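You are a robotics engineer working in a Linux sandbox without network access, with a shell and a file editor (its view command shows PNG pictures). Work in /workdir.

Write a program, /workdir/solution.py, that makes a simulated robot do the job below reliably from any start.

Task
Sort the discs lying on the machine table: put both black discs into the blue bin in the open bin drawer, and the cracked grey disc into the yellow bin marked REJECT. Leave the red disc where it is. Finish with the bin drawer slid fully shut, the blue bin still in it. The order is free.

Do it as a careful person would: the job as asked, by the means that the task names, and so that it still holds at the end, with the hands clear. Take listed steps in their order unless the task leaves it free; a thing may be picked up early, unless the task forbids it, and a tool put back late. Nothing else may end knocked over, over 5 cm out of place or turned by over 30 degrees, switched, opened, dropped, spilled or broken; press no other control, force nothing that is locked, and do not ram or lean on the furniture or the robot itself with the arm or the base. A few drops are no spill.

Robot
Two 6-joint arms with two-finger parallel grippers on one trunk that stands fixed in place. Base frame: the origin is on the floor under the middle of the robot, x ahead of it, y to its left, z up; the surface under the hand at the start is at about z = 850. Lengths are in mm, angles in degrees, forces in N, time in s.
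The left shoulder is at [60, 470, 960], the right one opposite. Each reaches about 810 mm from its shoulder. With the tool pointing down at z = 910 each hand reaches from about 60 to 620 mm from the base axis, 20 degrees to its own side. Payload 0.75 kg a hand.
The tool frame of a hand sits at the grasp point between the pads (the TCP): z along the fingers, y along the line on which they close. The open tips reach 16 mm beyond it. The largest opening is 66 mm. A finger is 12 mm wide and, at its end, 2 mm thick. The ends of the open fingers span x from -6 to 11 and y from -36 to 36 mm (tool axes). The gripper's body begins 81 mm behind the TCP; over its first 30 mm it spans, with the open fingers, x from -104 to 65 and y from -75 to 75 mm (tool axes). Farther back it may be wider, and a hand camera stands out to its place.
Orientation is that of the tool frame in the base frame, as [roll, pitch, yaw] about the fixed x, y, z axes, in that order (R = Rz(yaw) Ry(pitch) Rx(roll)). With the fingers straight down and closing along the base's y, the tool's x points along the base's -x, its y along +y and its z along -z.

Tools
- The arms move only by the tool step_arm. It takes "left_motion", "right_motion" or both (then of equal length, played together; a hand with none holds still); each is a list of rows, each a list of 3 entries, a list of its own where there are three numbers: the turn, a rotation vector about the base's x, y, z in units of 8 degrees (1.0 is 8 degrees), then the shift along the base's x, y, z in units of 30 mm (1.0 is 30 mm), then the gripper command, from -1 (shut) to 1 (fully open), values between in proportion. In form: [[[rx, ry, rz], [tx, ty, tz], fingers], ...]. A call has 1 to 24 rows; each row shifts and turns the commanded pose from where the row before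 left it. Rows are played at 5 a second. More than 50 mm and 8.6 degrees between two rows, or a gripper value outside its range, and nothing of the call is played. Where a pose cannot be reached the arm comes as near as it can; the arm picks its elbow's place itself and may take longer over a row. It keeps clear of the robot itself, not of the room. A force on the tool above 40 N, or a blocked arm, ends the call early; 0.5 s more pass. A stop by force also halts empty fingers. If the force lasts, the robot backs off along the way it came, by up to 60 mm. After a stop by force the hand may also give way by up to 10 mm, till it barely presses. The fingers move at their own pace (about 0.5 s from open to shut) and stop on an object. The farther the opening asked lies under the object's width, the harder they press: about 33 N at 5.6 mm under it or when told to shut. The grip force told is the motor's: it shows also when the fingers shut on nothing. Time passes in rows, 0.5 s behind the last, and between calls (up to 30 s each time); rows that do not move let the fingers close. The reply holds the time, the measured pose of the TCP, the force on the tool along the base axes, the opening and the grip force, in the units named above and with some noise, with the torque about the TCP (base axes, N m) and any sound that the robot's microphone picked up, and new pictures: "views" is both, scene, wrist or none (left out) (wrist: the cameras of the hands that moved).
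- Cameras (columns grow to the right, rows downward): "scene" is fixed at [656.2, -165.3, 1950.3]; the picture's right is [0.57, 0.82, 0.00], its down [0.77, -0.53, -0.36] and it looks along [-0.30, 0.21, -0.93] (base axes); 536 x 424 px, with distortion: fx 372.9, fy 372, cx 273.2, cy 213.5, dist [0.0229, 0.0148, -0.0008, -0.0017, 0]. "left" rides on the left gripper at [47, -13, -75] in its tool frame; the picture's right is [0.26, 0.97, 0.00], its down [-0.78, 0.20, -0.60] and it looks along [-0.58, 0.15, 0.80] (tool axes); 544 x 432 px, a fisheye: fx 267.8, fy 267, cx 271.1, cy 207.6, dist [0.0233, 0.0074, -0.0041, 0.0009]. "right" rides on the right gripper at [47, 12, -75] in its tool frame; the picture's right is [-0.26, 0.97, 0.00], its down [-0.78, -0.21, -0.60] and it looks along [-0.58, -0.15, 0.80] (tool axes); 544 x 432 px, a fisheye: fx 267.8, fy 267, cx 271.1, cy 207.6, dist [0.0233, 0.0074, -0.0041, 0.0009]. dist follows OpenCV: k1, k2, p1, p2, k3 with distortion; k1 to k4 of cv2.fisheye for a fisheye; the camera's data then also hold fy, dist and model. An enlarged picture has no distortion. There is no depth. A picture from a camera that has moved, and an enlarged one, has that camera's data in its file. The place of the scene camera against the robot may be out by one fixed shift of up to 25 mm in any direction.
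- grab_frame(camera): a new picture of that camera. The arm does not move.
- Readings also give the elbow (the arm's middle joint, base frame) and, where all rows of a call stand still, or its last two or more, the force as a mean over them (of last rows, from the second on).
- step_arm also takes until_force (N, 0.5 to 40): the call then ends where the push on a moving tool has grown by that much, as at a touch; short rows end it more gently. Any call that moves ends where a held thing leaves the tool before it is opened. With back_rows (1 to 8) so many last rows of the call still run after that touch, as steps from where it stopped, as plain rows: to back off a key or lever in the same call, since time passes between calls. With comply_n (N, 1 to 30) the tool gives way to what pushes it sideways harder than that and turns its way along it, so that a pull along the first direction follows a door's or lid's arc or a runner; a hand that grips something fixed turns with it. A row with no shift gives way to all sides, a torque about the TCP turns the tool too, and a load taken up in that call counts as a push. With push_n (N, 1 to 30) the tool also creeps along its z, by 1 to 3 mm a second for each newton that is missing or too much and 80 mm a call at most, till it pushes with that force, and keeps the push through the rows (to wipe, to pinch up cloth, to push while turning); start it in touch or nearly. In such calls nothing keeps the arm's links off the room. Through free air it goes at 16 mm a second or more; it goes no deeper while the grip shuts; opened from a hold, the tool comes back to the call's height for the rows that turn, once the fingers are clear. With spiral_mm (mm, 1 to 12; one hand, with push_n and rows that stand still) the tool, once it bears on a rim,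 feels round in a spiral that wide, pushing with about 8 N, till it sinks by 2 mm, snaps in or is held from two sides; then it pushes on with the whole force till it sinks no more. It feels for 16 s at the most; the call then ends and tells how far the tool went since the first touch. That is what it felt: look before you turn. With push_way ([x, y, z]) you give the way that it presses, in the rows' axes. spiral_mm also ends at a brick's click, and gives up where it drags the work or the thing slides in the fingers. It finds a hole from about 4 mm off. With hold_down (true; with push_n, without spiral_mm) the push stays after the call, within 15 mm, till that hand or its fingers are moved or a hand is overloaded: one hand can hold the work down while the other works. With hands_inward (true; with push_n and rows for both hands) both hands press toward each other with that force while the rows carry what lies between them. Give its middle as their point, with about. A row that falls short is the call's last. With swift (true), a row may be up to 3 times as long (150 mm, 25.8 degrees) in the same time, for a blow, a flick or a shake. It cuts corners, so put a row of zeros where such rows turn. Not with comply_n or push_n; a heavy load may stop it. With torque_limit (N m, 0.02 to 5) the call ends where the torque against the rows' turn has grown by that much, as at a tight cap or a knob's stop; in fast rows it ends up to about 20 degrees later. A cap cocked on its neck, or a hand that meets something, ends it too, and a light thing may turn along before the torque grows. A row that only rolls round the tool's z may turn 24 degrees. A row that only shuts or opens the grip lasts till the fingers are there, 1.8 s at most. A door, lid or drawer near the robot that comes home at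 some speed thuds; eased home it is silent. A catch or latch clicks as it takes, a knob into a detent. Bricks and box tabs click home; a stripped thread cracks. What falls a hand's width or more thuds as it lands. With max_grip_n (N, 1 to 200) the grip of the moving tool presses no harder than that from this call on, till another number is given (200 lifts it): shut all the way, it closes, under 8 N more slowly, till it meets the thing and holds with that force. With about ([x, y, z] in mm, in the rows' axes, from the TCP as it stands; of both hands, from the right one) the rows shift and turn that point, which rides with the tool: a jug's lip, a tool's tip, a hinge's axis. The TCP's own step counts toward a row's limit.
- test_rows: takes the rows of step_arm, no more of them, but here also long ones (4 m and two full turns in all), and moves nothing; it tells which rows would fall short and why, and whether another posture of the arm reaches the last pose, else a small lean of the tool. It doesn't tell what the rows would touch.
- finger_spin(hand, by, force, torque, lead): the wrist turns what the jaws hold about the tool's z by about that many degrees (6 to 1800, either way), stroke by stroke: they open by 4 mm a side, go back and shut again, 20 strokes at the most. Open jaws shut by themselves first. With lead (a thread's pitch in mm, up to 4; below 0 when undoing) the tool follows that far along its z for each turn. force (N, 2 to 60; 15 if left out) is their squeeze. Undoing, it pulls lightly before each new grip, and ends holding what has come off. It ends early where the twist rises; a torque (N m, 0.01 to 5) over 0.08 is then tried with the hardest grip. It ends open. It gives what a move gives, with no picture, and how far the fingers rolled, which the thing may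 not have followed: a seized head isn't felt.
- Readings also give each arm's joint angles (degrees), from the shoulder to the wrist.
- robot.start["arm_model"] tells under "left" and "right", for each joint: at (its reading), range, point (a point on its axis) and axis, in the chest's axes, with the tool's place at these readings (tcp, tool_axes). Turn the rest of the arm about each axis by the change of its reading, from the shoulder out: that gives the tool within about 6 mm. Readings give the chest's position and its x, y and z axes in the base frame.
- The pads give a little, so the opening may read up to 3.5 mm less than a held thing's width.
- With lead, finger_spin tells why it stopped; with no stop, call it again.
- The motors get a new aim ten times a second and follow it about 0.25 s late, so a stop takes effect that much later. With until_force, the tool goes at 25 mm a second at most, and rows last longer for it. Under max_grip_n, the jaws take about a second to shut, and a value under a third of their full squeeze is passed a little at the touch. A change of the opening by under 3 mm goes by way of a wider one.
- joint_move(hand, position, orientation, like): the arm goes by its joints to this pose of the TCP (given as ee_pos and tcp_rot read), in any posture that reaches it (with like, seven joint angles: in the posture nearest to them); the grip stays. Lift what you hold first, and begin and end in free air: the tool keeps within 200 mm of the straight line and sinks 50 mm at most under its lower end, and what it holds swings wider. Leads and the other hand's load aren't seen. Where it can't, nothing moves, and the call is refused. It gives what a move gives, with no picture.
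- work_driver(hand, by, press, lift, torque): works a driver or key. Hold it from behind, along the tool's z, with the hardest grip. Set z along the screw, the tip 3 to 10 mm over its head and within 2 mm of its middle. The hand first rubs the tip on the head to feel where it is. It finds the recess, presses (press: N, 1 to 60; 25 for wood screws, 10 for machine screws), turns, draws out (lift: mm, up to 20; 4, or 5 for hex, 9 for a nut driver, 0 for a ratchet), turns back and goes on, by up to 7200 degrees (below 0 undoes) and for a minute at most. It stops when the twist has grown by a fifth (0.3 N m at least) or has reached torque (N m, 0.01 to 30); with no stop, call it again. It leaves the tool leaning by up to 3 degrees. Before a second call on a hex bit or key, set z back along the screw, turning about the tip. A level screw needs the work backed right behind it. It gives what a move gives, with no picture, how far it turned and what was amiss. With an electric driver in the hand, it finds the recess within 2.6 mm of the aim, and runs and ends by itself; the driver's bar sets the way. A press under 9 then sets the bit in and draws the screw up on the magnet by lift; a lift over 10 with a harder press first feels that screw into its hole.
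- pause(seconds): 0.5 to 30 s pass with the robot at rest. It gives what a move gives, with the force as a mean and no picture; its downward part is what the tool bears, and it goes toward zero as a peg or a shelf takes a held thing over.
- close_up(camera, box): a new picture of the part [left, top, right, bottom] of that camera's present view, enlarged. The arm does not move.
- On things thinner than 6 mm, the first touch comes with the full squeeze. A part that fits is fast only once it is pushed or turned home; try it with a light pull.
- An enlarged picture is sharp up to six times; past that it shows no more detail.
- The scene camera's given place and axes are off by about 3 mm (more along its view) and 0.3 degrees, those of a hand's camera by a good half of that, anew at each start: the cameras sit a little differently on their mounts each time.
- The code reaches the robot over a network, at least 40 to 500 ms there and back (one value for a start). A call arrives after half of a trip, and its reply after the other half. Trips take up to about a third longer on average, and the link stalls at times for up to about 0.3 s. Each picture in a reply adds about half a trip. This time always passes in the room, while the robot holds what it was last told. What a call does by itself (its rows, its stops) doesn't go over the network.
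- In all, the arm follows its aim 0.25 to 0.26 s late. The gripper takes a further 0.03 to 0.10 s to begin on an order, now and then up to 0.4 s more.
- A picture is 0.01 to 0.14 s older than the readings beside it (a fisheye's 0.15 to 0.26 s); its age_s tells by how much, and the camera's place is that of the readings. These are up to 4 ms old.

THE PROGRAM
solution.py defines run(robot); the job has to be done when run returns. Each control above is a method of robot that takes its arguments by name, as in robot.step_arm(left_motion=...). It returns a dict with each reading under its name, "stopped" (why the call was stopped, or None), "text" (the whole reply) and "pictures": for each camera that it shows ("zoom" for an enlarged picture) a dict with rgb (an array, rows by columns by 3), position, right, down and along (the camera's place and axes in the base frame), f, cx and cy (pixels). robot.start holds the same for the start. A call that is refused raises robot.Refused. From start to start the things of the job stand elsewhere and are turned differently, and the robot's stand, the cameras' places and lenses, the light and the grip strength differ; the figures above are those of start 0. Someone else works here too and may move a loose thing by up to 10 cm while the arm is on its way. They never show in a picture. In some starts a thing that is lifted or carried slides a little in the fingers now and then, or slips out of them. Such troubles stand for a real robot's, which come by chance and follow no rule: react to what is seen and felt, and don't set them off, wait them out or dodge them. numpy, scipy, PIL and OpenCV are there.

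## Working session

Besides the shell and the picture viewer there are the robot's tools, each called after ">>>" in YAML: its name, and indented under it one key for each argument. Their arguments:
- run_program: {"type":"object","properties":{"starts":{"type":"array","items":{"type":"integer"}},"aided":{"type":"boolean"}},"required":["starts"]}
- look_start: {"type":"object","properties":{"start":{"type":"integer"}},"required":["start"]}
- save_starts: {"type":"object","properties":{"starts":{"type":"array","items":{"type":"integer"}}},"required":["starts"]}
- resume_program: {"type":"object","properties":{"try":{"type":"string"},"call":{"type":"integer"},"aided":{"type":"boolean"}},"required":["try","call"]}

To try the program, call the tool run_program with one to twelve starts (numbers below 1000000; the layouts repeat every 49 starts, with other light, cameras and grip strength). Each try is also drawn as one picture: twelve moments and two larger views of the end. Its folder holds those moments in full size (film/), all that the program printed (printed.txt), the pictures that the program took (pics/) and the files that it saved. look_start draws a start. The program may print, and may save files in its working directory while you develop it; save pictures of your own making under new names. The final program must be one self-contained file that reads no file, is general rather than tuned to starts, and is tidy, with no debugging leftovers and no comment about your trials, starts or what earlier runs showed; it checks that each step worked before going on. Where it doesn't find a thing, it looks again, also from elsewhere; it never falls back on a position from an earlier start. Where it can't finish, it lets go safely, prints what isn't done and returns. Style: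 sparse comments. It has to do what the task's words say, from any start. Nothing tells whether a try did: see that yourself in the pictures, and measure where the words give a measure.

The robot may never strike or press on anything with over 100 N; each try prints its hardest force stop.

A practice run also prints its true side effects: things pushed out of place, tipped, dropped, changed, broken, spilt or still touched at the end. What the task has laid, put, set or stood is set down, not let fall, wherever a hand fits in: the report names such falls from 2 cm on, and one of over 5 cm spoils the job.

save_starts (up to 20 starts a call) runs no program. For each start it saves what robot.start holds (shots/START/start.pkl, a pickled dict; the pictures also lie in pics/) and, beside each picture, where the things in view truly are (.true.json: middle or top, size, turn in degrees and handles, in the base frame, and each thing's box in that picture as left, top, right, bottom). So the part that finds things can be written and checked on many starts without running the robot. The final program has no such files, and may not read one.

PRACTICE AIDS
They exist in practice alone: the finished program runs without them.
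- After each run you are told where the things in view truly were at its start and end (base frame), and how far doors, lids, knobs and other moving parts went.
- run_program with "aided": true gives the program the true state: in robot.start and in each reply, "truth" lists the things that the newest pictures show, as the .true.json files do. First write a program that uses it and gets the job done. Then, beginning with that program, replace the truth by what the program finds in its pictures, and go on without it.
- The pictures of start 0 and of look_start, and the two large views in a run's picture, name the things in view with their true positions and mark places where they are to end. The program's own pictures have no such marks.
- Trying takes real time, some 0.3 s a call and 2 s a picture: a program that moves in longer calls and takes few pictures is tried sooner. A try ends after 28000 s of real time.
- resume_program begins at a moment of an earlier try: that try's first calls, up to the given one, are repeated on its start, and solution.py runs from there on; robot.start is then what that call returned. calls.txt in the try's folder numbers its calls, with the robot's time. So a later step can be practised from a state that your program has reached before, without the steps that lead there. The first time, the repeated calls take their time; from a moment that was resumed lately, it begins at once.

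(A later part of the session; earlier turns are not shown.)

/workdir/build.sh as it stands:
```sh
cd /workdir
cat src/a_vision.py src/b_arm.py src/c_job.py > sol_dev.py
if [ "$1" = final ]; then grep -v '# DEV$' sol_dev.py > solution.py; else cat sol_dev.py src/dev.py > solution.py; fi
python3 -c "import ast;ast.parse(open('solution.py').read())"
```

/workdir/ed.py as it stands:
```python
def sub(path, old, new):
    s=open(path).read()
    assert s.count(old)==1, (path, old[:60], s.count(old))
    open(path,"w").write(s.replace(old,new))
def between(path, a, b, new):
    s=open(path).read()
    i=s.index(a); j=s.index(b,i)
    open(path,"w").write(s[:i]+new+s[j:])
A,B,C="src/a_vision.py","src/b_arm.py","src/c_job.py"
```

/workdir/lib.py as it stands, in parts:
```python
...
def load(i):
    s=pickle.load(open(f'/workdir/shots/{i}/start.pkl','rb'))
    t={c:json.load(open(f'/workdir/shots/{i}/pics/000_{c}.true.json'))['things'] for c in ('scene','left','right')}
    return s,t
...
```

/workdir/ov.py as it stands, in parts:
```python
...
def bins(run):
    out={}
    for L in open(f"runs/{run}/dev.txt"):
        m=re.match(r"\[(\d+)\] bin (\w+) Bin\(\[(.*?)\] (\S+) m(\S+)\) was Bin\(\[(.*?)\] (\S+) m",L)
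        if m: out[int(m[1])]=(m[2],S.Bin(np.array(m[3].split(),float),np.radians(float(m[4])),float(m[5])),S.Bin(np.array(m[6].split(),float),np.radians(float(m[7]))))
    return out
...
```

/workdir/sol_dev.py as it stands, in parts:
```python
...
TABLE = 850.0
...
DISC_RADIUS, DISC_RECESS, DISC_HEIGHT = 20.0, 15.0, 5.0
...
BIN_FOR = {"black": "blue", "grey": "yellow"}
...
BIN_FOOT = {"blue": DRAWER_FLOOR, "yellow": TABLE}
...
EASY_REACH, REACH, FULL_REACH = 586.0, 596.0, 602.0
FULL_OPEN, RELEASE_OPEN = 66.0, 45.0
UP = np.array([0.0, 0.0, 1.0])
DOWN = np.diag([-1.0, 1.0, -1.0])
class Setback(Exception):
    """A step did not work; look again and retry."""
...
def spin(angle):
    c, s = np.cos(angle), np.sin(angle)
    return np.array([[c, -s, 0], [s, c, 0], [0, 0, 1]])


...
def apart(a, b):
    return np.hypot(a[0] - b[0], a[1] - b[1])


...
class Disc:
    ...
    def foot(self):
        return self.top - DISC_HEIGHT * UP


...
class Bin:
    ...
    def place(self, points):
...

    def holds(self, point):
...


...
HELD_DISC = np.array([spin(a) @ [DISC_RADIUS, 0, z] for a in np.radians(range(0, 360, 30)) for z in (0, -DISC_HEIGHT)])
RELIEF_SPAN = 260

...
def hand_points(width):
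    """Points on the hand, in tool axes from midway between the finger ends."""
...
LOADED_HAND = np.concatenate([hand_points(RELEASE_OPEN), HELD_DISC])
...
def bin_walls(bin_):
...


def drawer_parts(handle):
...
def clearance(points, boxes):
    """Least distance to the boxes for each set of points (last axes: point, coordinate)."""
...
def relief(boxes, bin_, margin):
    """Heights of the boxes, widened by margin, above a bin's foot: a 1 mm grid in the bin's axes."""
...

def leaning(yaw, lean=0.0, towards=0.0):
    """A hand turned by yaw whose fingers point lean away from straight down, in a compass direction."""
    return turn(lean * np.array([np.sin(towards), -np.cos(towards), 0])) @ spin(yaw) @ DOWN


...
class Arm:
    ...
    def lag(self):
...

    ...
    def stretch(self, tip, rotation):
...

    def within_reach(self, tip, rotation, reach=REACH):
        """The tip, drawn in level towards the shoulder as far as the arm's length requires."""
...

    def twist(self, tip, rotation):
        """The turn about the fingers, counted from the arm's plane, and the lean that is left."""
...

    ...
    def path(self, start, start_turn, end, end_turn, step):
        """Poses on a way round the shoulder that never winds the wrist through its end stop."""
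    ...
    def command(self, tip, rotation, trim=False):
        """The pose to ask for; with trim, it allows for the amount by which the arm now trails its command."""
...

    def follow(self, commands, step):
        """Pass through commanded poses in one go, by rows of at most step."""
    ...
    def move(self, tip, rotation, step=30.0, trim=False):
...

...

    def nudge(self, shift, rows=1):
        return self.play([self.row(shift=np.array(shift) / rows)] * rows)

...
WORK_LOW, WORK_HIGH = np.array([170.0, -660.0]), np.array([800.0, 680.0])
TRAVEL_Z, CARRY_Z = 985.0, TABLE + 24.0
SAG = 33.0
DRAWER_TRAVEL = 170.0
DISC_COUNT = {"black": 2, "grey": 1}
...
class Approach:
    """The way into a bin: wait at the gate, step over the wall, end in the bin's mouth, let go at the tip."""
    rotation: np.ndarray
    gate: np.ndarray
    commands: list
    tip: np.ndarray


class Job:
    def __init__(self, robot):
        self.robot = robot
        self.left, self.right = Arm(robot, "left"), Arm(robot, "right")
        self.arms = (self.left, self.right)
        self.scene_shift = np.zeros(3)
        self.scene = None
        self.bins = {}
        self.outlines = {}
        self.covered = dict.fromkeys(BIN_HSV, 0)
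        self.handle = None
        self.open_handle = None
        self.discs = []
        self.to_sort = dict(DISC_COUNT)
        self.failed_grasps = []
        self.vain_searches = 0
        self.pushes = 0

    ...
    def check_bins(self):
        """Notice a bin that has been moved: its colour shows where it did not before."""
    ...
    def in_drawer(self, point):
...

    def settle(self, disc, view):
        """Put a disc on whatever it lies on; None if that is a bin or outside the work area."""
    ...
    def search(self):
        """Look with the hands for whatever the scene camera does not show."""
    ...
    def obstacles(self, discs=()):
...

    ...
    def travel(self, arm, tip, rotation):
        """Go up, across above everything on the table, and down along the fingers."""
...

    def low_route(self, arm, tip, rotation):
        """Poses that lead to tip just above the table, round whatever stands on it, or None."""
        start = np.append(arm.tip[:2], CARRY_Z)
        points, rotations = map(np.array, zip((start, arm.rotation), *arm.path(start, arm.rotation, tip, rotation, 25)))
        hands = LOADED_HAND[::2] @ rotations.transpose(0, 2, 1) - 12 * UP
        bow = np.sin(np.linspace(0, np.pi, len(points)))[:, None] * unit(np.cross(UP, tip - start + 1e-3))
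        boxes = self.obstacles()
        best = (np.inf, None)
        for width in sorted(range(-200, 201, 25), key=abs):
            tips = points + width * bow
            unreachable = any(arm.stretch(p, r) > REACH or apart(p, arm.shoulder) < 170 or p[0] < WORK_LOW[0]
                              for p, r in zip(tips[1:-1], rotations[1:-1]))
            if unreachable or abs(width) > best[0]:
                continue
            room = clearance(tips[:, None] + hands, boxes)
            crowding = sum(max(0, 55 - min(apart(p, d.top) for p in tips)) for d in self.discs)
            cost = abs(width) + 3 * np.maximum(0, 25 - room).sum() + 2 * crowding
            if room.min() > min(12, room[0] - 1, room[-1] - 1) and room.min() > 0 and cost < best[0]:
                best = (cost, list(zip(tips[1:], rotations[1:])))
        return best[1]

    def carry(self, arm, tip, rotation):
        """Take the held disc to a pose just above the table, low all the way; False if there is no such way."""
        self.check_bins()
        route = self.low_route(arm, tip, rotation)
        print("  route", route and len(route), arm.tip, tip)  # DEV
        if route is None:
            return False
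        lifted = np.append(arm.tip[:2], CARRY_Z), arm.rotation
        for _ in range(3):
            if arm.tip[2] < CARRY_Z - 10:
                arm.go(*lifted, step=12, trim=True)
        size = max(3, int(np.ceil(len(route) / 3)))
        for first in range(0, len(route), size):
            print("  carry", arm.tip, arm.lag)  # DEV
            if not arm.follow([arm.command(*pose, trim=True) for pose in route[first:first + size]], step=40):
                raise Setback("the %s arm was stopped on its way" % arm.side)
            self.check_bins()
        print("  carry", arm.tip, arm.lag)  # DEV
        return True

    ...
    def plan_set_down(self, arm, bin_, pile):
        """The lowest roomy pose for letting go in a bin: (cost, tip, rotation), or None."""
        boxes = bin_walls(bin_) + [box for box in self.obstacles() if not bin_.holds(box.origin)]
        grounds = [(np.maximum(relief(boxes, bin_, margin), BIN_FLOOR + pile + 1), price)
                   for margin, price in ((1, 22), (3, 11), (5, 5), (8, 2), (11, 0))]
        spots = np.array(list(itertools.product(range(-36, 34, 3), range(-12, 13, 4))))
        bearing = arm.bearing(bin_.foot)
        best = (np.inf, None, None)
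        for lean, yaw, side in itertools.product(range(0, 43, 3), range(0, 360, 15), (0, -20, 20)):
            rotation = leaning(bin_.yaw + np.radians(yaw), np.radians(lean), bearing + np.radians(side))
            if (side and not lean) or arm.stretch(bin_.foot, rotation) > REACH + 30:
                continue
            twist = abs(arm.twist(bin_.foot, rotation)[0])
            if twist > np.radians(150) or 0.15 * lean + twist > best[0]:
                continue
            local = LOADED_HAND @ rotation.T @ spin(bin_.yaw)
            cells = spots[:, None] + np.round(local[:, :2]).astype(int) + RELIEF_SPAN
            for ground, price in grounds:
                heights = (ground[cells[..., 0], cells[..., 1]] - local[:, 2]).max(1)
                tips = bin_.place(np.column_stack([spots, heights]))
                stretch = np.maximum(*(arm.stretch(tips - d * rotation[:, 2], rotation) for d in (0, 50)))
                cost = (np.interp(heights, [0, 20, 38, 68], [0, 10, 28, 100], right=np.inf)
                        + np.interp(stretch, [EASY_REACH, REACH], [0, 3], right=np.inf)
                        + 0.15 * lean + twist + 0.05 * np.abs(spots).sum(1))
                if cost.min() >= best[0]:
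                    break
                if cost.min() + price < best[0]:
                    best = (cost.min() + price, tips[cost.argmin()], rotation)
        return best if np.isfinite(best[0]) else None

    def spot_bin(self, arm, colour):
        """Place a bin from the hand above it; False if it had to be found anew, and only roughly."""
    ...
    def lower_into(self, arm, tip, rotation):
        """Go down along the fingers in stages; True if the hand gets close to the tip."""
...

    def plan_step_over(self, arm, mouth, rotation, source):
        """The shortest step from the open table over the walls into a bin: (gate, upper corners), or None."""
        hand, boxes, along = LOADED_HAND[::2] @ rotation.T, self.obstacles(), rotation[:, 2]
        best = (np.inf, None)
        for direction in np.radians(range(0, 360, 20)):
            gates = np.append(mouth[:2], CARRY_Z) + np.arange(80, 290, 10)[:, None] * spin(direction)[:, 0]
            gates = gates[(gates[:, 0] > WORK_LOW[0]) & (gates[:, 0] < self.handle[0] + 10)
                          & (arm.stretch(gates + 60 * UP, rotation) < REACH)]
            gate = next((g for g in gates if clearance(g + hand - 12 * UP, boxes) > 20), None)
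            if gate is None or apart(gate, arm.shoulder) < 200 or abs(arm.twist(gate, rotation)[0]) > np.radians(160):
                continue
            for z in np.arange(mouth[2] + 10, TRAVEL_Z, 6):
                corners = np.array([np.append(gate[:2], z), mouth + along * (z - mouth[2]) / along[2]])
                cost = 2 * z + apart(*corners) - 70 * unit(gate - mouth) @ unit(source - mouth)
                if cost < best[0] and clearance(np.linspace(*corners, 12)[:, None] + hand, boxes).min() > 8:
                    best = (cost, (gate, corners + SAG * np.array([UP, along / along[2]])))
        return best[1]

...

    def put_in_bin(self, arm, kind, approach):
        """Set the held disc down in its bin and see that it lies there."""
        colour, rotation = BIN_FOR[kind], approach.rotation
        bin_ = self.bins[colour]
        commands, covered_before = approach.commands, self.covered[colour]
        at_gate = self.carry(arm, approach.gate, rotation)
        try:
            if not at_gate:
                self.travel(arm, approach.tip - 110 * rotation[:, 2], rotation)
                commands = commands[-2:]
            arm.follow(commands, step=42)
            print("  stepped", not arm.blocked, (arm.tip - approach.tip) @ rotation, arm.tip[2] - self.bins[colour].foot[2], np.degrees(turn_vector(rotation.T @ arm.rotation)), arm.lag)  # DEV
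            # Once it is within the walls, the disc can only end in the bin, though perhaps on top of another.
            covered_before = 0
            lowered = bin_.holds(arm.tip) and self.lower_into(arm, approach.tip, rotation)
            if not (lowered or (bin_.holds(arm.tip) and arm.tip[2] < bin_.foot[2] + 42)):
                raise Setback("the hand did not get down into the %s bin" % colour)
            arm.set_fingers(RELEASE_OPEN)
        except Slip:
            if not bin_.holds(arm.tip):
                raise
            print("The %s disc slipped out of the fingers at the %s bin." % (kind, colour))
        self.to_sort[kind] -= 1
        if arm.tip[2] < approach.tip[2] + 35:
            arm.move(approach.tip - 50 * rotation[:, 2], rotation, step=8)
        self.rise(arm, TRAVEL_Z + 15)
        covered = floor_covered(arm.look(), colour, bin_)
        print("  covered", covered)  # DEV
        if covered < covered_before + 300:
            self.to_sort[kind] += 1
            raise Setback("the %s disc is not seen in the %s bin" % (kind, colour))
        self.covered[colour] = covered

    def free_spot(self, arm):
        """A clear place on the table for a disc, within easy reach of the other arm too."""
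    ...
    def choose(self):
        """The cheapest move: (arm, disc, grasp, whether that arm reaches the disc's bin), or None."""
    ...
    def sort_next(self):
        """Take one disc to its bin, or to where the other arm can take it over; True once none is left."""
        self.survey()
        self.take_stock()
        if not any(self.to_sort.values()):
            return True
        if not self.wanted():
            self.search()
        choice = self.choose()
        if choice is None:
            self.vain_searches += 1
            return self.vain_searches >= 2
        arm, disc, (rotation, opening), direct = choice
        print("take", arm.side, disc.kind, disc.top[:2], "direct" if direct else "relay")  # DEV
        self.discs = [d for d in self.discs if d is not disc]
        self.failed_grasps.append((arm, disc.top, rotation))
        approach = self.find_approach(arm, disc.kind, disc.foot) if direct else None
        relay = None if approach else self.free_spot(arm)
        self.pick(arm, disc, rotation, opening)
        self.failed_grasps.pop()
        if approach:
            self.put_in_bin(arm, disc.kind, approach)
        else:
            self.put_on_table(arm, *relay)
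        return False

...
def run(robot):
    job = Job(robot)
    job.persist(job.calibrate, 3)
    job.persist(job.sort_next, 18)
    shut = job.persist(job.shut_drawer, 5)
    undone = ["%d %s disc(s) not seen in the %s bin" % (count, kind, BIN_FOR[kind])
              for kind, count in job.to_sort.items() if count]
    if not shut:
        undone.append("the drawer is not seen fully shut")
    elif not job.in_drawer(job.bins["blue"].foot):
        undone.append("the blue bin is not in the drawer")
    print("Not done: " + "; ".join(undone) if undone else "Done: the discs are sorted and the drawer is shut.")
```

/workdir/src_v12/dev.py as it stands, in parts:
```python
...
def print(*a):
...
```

```bash
cd /workdir && grep -h "route None" runs/01[489]*/dev.txt runs/02*/dev.txt | wc -l; grep -h " route " runs/01[489]*/dev.txt runs/02*/dev.txt | wc -l; grep -H "route None" runs/01[489]*/dev.txt runs/02*/dev.txt; python3 - <<'E'
import re,glob,numpy as np
num=lambda t: np.array([float(x) for x in re.findall(r"-?\d+\.?\d*",t)])
Z={"blue":[],"yellow":[]}
for f in sorted(glob.glob("runs/01[89]*/dev.txt")+glob.glob("runs/02*/dev.txt")):
    for line in open(f):
        m=re.search(r"\] bin (\w+) Bin\(\[(.*?)\] .*? m(.*?)\) was Bin\(\[(.*?)\]",line)
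        if m and float(m[3])>0.7: Z[m[1]].append(num(m[2])-num(m[4]))
for c,z in Z.items(): print(c,len(z),np.percentile(z,[0,5,50,95,100],axis=0).round(1).T)
E
grep -h "set down" runs/01[89]*/dev.txt runs/02*/dev.txt | cut -d' ' -f4- | awk 'NR%6==0' | cut -c1-120
```

```text
1
176
runs/020_start100/dev.txt:[73]   route None [ 391.32 -188.42  926.96] [294.   0. 874.]
blue 108 [[-5.7 -1.8  1.8  6.8 10.7]
 [-7.5 -5.8  0.3  7.5 10. ]
 [-4.2 -2.8  0.   3.7  5.8]]
yellow 48 [[-12.5  -6.5   0.8   6.5  10. ]
 [-15.  -11.9  -4.1   4.3   5. ]
 [ -3.2  -2.5   0.5   3.7   5.5]]
5.28236192519868 [0.   0.   7.26] [ 0.08  0.07 -0.99] [-0.07 -0.99 -0.08]
10.880816714467004 [ 3.   4.  14.2] [ 0.2  -0.05 -0.98] [ 0.01  1.   -0.04]
11.133825545194581 [ 6.    0.   10.47] [ 0.25 -0.06 -0.97] [ 0.01  1.   -0.06]
4.457373055979747 [0.   0.   6.69] [ 0.1  -0.03 -0.99] [-0.96 -0.25 -0.09]
12.20644842171842 [ 3.  -4.  16.5] [ 0.22 -0.14 -0.97] [ 0.02  0.99 -0.14]
10.402295358896893 [ 3.   0.  14.2] [ 0.2  -0.04 -0.98] [ 0.    1.   -0.04]
11.146056062705565 [ 6.   -0.   10.47] [ 0.25 -0.06 -0.97] [ 0.01  1.   -0.05]
10.796710419256762 [ 3.   4.  14.2] [ 0.2  -0.05 -0.98] [ 0.01  1.   -0.04]
4.568394630540019 [-0.   -4.    5.29] [ 0.05  0.02 -1.  ] [ 0.36 -0.93  0.  ]
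4.5264056517693145 [-0.   -4.    5.29] [ 0.05 -0.   -1.  ] [ 0. -1.  0.]
10.868347586645598 [ 3.   4.  14.2] [ 0.2  -0.04 -0.98] [-0.    1.   -0.05]
5.113215141061497 [-3.  4.  4.] [ 0.  0. -1.] [-0.4  -0.92  0.  ]
5.41942894339638 [-3. -4.  4.] [ 0.  0. -1.] [-0.86  0.51  0.  ]
4.414713915393979 [-3.  4.  4.] [ 0.  0. -1.] [-0.9  -0.43  0.  ]
10.40525859734598 [ 3.   0.  14.2] [ 0.2  -0.05 -0.98] [ 0.01  1.   -0.04]
11.142742294310391 [ 6.   -0.   10.47] [ 0.25 -0.06 -0.97] [ 0.01  1.   -0.05]
13.058574276553593 [12.  -0.  16.7] [ 0.3  -0.09 -0.95] [ 0.02  1.   -0.09]
12.2372237867005 [ 3.   -4.   16.54] [ 0.22 -0.14 -0.97] [ 0.02  0.99 -0.14]
11.143668218871339 [ 6.    0.   10.47] [ 0.25 -0.06 -0.97] [ 0.01  1.   -0.05]
11.152720762306853 [ 6.   -0.   10.47] [ 0.25 -0.06 -0.97] [ 0.02  1.   -0.05]
13.592558306151805 [ 3.    4.   15.44] [ 0.25 -0.07 -0.97] [ 0.    1.   -0.08]
11.135932498301626 [ 6.    0.   10.44] [ 0.22 -0.14 -0.97] [ 0.03  0.99 -0.14]
11.141426391706483 [ 6.   -0.   10.47] [ 0.25 -0.06 -0.97] [ 0.01  1.   -0.06]
11.14437679613162 [ 6.   -0.   10.47] [ 0.25 -0.05 -0.97] [ 0.01  1.   -0.05]
4.719843901458646 [-3.  4.  4.] [ 0.  0. -1.] [-0.96 -0.29  0.  ]
4.540966788505139 [ 0.   -4.    5.29] [ 0.05  0.   -1.  ] [ 0.11 -0.99  0.  ]
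```

```bash
cd /workdir && python3 - <<'E'
from ed import *
sub(B,"RELIEF_SPAN = 260","RELIEF_SPAN = 300")
sub(B,'''def leaning(yaw''','''def lowest_tips(ground, spots, hand):
    """The least height of the tip over each spot of a relief at which the hand's points stay above it."""
    cells = np.clip(np.round(spots[:, None] + hand[:, :2]).astype(int) + RELIEF_SPAN, 0, 2 * RELIEF_SPAN)
    return (ground[cells[..., 0], cells[..., 1]] - hand[:, 2]).max(1)


def leaning(yaw''')
sub(B,'''    def nudge(self''','''    def settle(self, tip, rotation):
        """Move to a pose nearby and correct for friction; True if the hand gets there."""
        for _ in range(4):
            free = self.move(tip, rotation, step=11, trim=True)
            print("  settle", (self.tip - tip).round(1), self.lag.round(1), tip.round(0))  # DEV
            if not free or np.linalg.norm((self.tip - tip) / [6, 6, 3]) < 1:
                break
        return not self.blocked and np.linalg.norm(self.tip - tip) < 13

    def nudge(self''')

sub(C,"TRAVEL_Z, CARRY_Z = 985.0, TABLE + 24.0\nSAG = 33.0\n","TRAVEL_Z, CARRY_Z, GATE_Z = 985.0, TABLE + 24.0, TABLE + 34.0\n")
sub(C,'''    """The way into a bin: wait at the gate, step over the wall, end in the bin's mouth, let go at the tip."""''',
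'''    """The way into a bin: from the gate, the commands lead over its wall; the disc is let go at the tip."""''')
sub(C,"        self.failed_grasps = []\n","        self.fallen = 0\n        self.failed_grasps = []\n")
between(C,"    def low_route(self","        points, rotations",'''    def low_route(self, arm, start, start_turn, tip, rotation):
        """Poses that lead from start to tip just above the table, round whatever stands on it, or None."""
        start = np.append(start[:2], CARRY_Z)
''')
sub(C,"zip((start, arm.rotation), *arm.path(start, arm.rotation, tip, rotation, 25))","zip((start, start_turn), *arm.path(start, start_turn, tip, rotation, 25))")
sub(C,"route = self.low_route(arm, tip, rotation)","route = self.low_route(arm, arm.tip, arm.rotation, tip, rotation)")
sub(C,'''        boxes = bin_walls(bin_) + [box for box in self.obstacles() if not bin_.holds(box.origin)]
''','''        boxes = self.obstacles()
''')
sub(C,'''            local = LOADED_HAND @ rotation.T @ spin(bin_.yaw)
            cells = spots[:, None] + np.round(local[:, :2]).astype(int) + RELIEF_SPAN
            for ground, price in grounds:
                heights = (ground[cells[..., 0], cells[..., 1]] - local[:, 2]).max(1)
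''','''            for ground, price in grounds:
                heights = lowest_tips(ground, spots, LOADED_HAND @ rotation.T @ spin(bin_.yaw))
''')
between(C,"    def plan_step_over","    def put_in_bin",'''    def plan_crossing(self, arm, bin_, mouth, rotation, source, grasp):
        """The lowest way from the open table over the walls to a bin's mouth: tip positions, or None."""
        hand = np.concatenate([hand_points(RELEASE_OPEN), HELD_DISC @ DOWN @ grasp]) @ rotation.T @ spin(bin_.yaw)
        ground = np.maximum(relief(self.obstacles(), bin_, 9), relief(drawer_parts(self.handle), bin_, 16)) + 4
        distances = np.arange(0, 290, 2.0)
        ways = []
        for outward in (spin(bin_.yaw + angle)[:, 0] for angle in np.radians(range(0, 360, 10))):
            line = mouth + distances[:, None] * outward
            needed = bin_.foot[2] + lowest_tips(ground, ((line - bin_.foot) @ spin(bin_.yaw))[:, :2], hand)
            line[:, 2] = (needed - np.abs(distances - distances[:, None])).max(1).clip(GATE_Z)
            end = next((k + 1 for k in range(40, len(line))
                        if line[k - 5:k + 1, 2].max() <= GATE_Z and not self.in_drawer(line[k])), None)
            if end is None:
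                continue
            gate, heights = line[end - 1], np.append(max(line[0, 2], mouth[2]), line[1:end, 2])
            if not (WORK_LOW[0] < gate[0] < self.handle[0] + 100 and apart(gate, arm.shoulder) > 200
                    and arm.stretch(gate + 40 * UP, rotation) < REACH
                    and abs(arm.twist(gate, rotation)[0]) < np.radians(160)):
                continue
            heights = np.minimum(np.maximum.accumulate(heights), np.maximum.accumulate(heights[::-1])[::-1])
            profile = cv2.approxPolyDP(np.column_stack([distances[:end], heights]).astype(np.float32), 1.2, False)
            corners = [np.append(mouth[:2] + s * outward[:2], z) for s, z in profile[::-1, 0]] + [mouth]
            ways.append(((heights - GATE_Z).sum() / 4 + apart(gate, source) / 4, corners))
        for _, corners in sorted(ways, key=lambda way: way[0]):
            if self.in_drawer(source) or self.low_route(arm, source, grasp, corners[0], rotation):
                steps = [np.linspace(b, a, int(np.ceil(np.linalg.norm(b - a) / 22 - 0.1)), endpoint=False)[::-1]
                         for a, b in zip(corners, corners[1:])]
                return [arm.within_reach(tip, rotation) for tip in np.vstack([corners[0], *steps])]
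        return None

    def rehearse(self, arm, way, rotation):
        """Go along the way step by step; the commands that hold the hand on it despite friction, or None."""
        self.travel(arm, way[0], rotation)
        commands = []
        for count, tip in enumerate(way):
            if count % 4 == 1:
                self.check_bins()
            if not arm.settle(tip, rotation):
                return None
            commands.append(arm.command(tip, rotation, trim=True))
        return commands

    def find_approach(self, arm, disc, grasp):
        """With the hand still empty, place the disc's bin and try the way into it; None if there is none."""
        colour = BIN_FOR[disc.kind]
        pile = DISC_HEIGHT * (DISC_COUNT[disc.kind] - self.to_sort[disc.kind])
        arm.grip = 2 * RELEASE_OPEN / FULL_OPEN - 1
        plan = self.plan_set_down(arm, self.bins[colour], pile)
        for _ in range(4):
            if plan is None:
                break
            _, hover, rotation = plan
            self.travel(arm, hover - 130 * rotation[:, 2], rotation)
            sure = self.spot_bin(arm, colour)
            bin_ = self.bins[colour]
            plan = self.plan_set_down(arm, bin_, pile)
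            if not sure or plan is None:
                continue
            _, tip, rotation = plan
            print("set down", plan[0], (plan[1] - self.bins[colour].foot) @ spin(self.bins[colour].yaw), plan[2][:, 2], plan[2][:, 0])  # DEV
            mouth = tip + rotation[:, 2] * max(12, bin_.foot[2] + 40 - tip[2]) / rotation[2, 2]
            way = self.plan_crossing(arm, bin_, mouth, rotation, disc.foot, grasp)
            if way is None:
                break
            print("  way", ((np.array(way) - bin_.foot) @ spin(bin_.yaw)).round(0).tolist())  # DEV
            commands = self.rehearse(arm, way, rotation)
            if commands:
                return Approach(rotation, way[0], commands, tip)
        return None

''')
between(C,"        commands, covered_before = ","            print(\"  stepped\"",'''        covered_before, slipped = self.covered[colour], False
        at_gate = self.carry(arm, approach.gate, rotation)
        try:
            if at_gate:
                arm.settle(approach.gate, rotation)
                arm.follow(approach.commands, step=26)
            else:
                self.travel(arm, approach.tip - 110 * rotation[:, 2], rotation)
''')
sub(C,'''            # Once it is within the walls, the disc can only end in the bin, though perhaps on top of another.
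            covered_before = 0
            lowered = bin_.holds(arm.tip) and self.lower_into(arm, approach.tip, rotation)
            if not (lowered or (bin_.holds(arm.tip) and arm.tip[2] < bin_.foot[2] + 42)):
                raise Setback("the hand did not get down into the %s bin" % colour)
''','''            if not bin_.holds(arm.tip):
                raise Setback("the hand did not get over the wall of the %s bin" % colour)
            # Once it is within the walls, the disc can only end in the bin, though perhaps on top of another.
            covered_before = 0
            if not (self.lower_into(arm, approach.tip, rotation) or arm.tip[2] < bin_.foot[2] + 42):
                raise Setback("the hand did not get down into the %s bin" % colour)
''')
sub(C,'''            print("The %s disc slipped out of the fingers at the %s bin." % (kind, colour))
''','''            slipped = True
''')
sub(C,"        self.covered[colour] = covered\n","        self.covered[colour] = covered\n        self.fallen += slipped\n")
sub(C,"self.find_approach(arm, disc.kind, disc.foot)","self.find_approach(arm, disc, rotation)")
sub(C,'''    if not shut:
''','''    if job.fallen:
        undone.append("%d disc(s) slipped and fell into the bin instead of being set down" % job.fallen)
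    if not shut:
''')
E
bash build.sh && cat > t29.py <<'E'
# offline: crossing plans for all known layouts
import json,time,sys,pickle
from multiprocessing import Pool
import numpy as np, sol_dev as S
np.set_printoptions(precision=0,suppress=True,linewidth=200)
S.print=lambda *a: None
def one(n):
    T=json.load(open(f"shots/{n}/pics/000_scene.true.json"))["things"]
    N={t["name"]:t for t in T}
    class R: start=pickle.load(open(f"shots/{n}/start.pkl","rb"))
    j=S.Job(R); out=[]
    if not all(k in N for k in ("bin drawer","blue bin","parts bin")): return [f"{n} incomplete"]
    j.handle=np.array(N["bin drawer"]["handles"][0])
    for c,k in (("blue","blue bin"),("yellow","parts bin")):
        j.bins[c]=S.Bin(np.array([*N[k]["centre"][:2],S.BIN_FOOT[c]]),np.radians(N[k]["yaw"]+90))
    j.discs=[S.Disc(t["name"].split()[0],np.array([*t["centre"][:2],855.]),1) for t in T if "disc" in t["name"]]
    for _ in range(3):
        ch=j.choose()
        if not ch: break
        arm,d,(g,_),direct=ch
        j.discs=[e for e in j.discs if e is not d]
        if not direct: out.append(f"{n} {d.kind} relay"); continue
        b=j.bins[S.BIN_FOR[d.kind]]
        _,tip,rot=j.plan_set_down(arm,b,0)
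        mouth=tip+rot[:,2]*max(12,b.foot[2]+40-tip[2])/rot[2,2]
        t=time.time(); way=j.plan_crossing(arm,b,mouth,rot,d.foot,g); t=time.time()-t
        if way is None: out.append(f"{n} {d.kind} NO WAY"); continue
        L=(np.array(way)-b.foot)@S.spin(b.yaw)
        fine=np.concatenate([np.linspace(p,q,20,endpoint=False) for p,q in zip(L,L[1:])])
        ds=np.linalg.norm(np.diff(fine,axis=0),axis=1)
        risky=((abs(fine[:,0])<66)&(abs(fine[:,1])<50)&(fine[:,2]>53))[1:]
        hand=np.concatenate([S.hand_points(45),S.HELD_DISC@S.DOWN@g])@rot.T
        room=S.clearance(b.place(fine)[:,None]+hand,j.obstacles()).min()
        out.append(f"{n:2d} {d.kind:5s} {arm.side[0]} pts {len(way)} top {L[:,2].max():.0f} exposed {ds[risky].sum():.0f} room {room:.1f} gate {L[0]} tilt {np.degrees(np.arccos(-g[2,2])):.0f} t {t:.1f}")
        j.to_sort[d.kind]-=1
    return out
if __name__=="__main__":
    with Pool(2) as P:
        for o in P.map(one,range(35)): print("\n".join(o))
E
time python3 t29.py
```

```text
Still running in the background as job /tmp/bash_jobs.1000/5cb857e88fa5 (pid 4288).
```

```bash
cd /workdir; J=/tmp/bash_jobs.1000/5cb857e88fa5; ls $J; cat $J/rc 2>/dev/null; cat $J/stdout | tail -60; cat $J/stderr | tail; ps aux | grep t29 | head
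```

```text
pid
stderr
stdout
waiter
agent     4329  0.0  0.0   4320  2652 ?        S    02:41   0:00 grep t29
```

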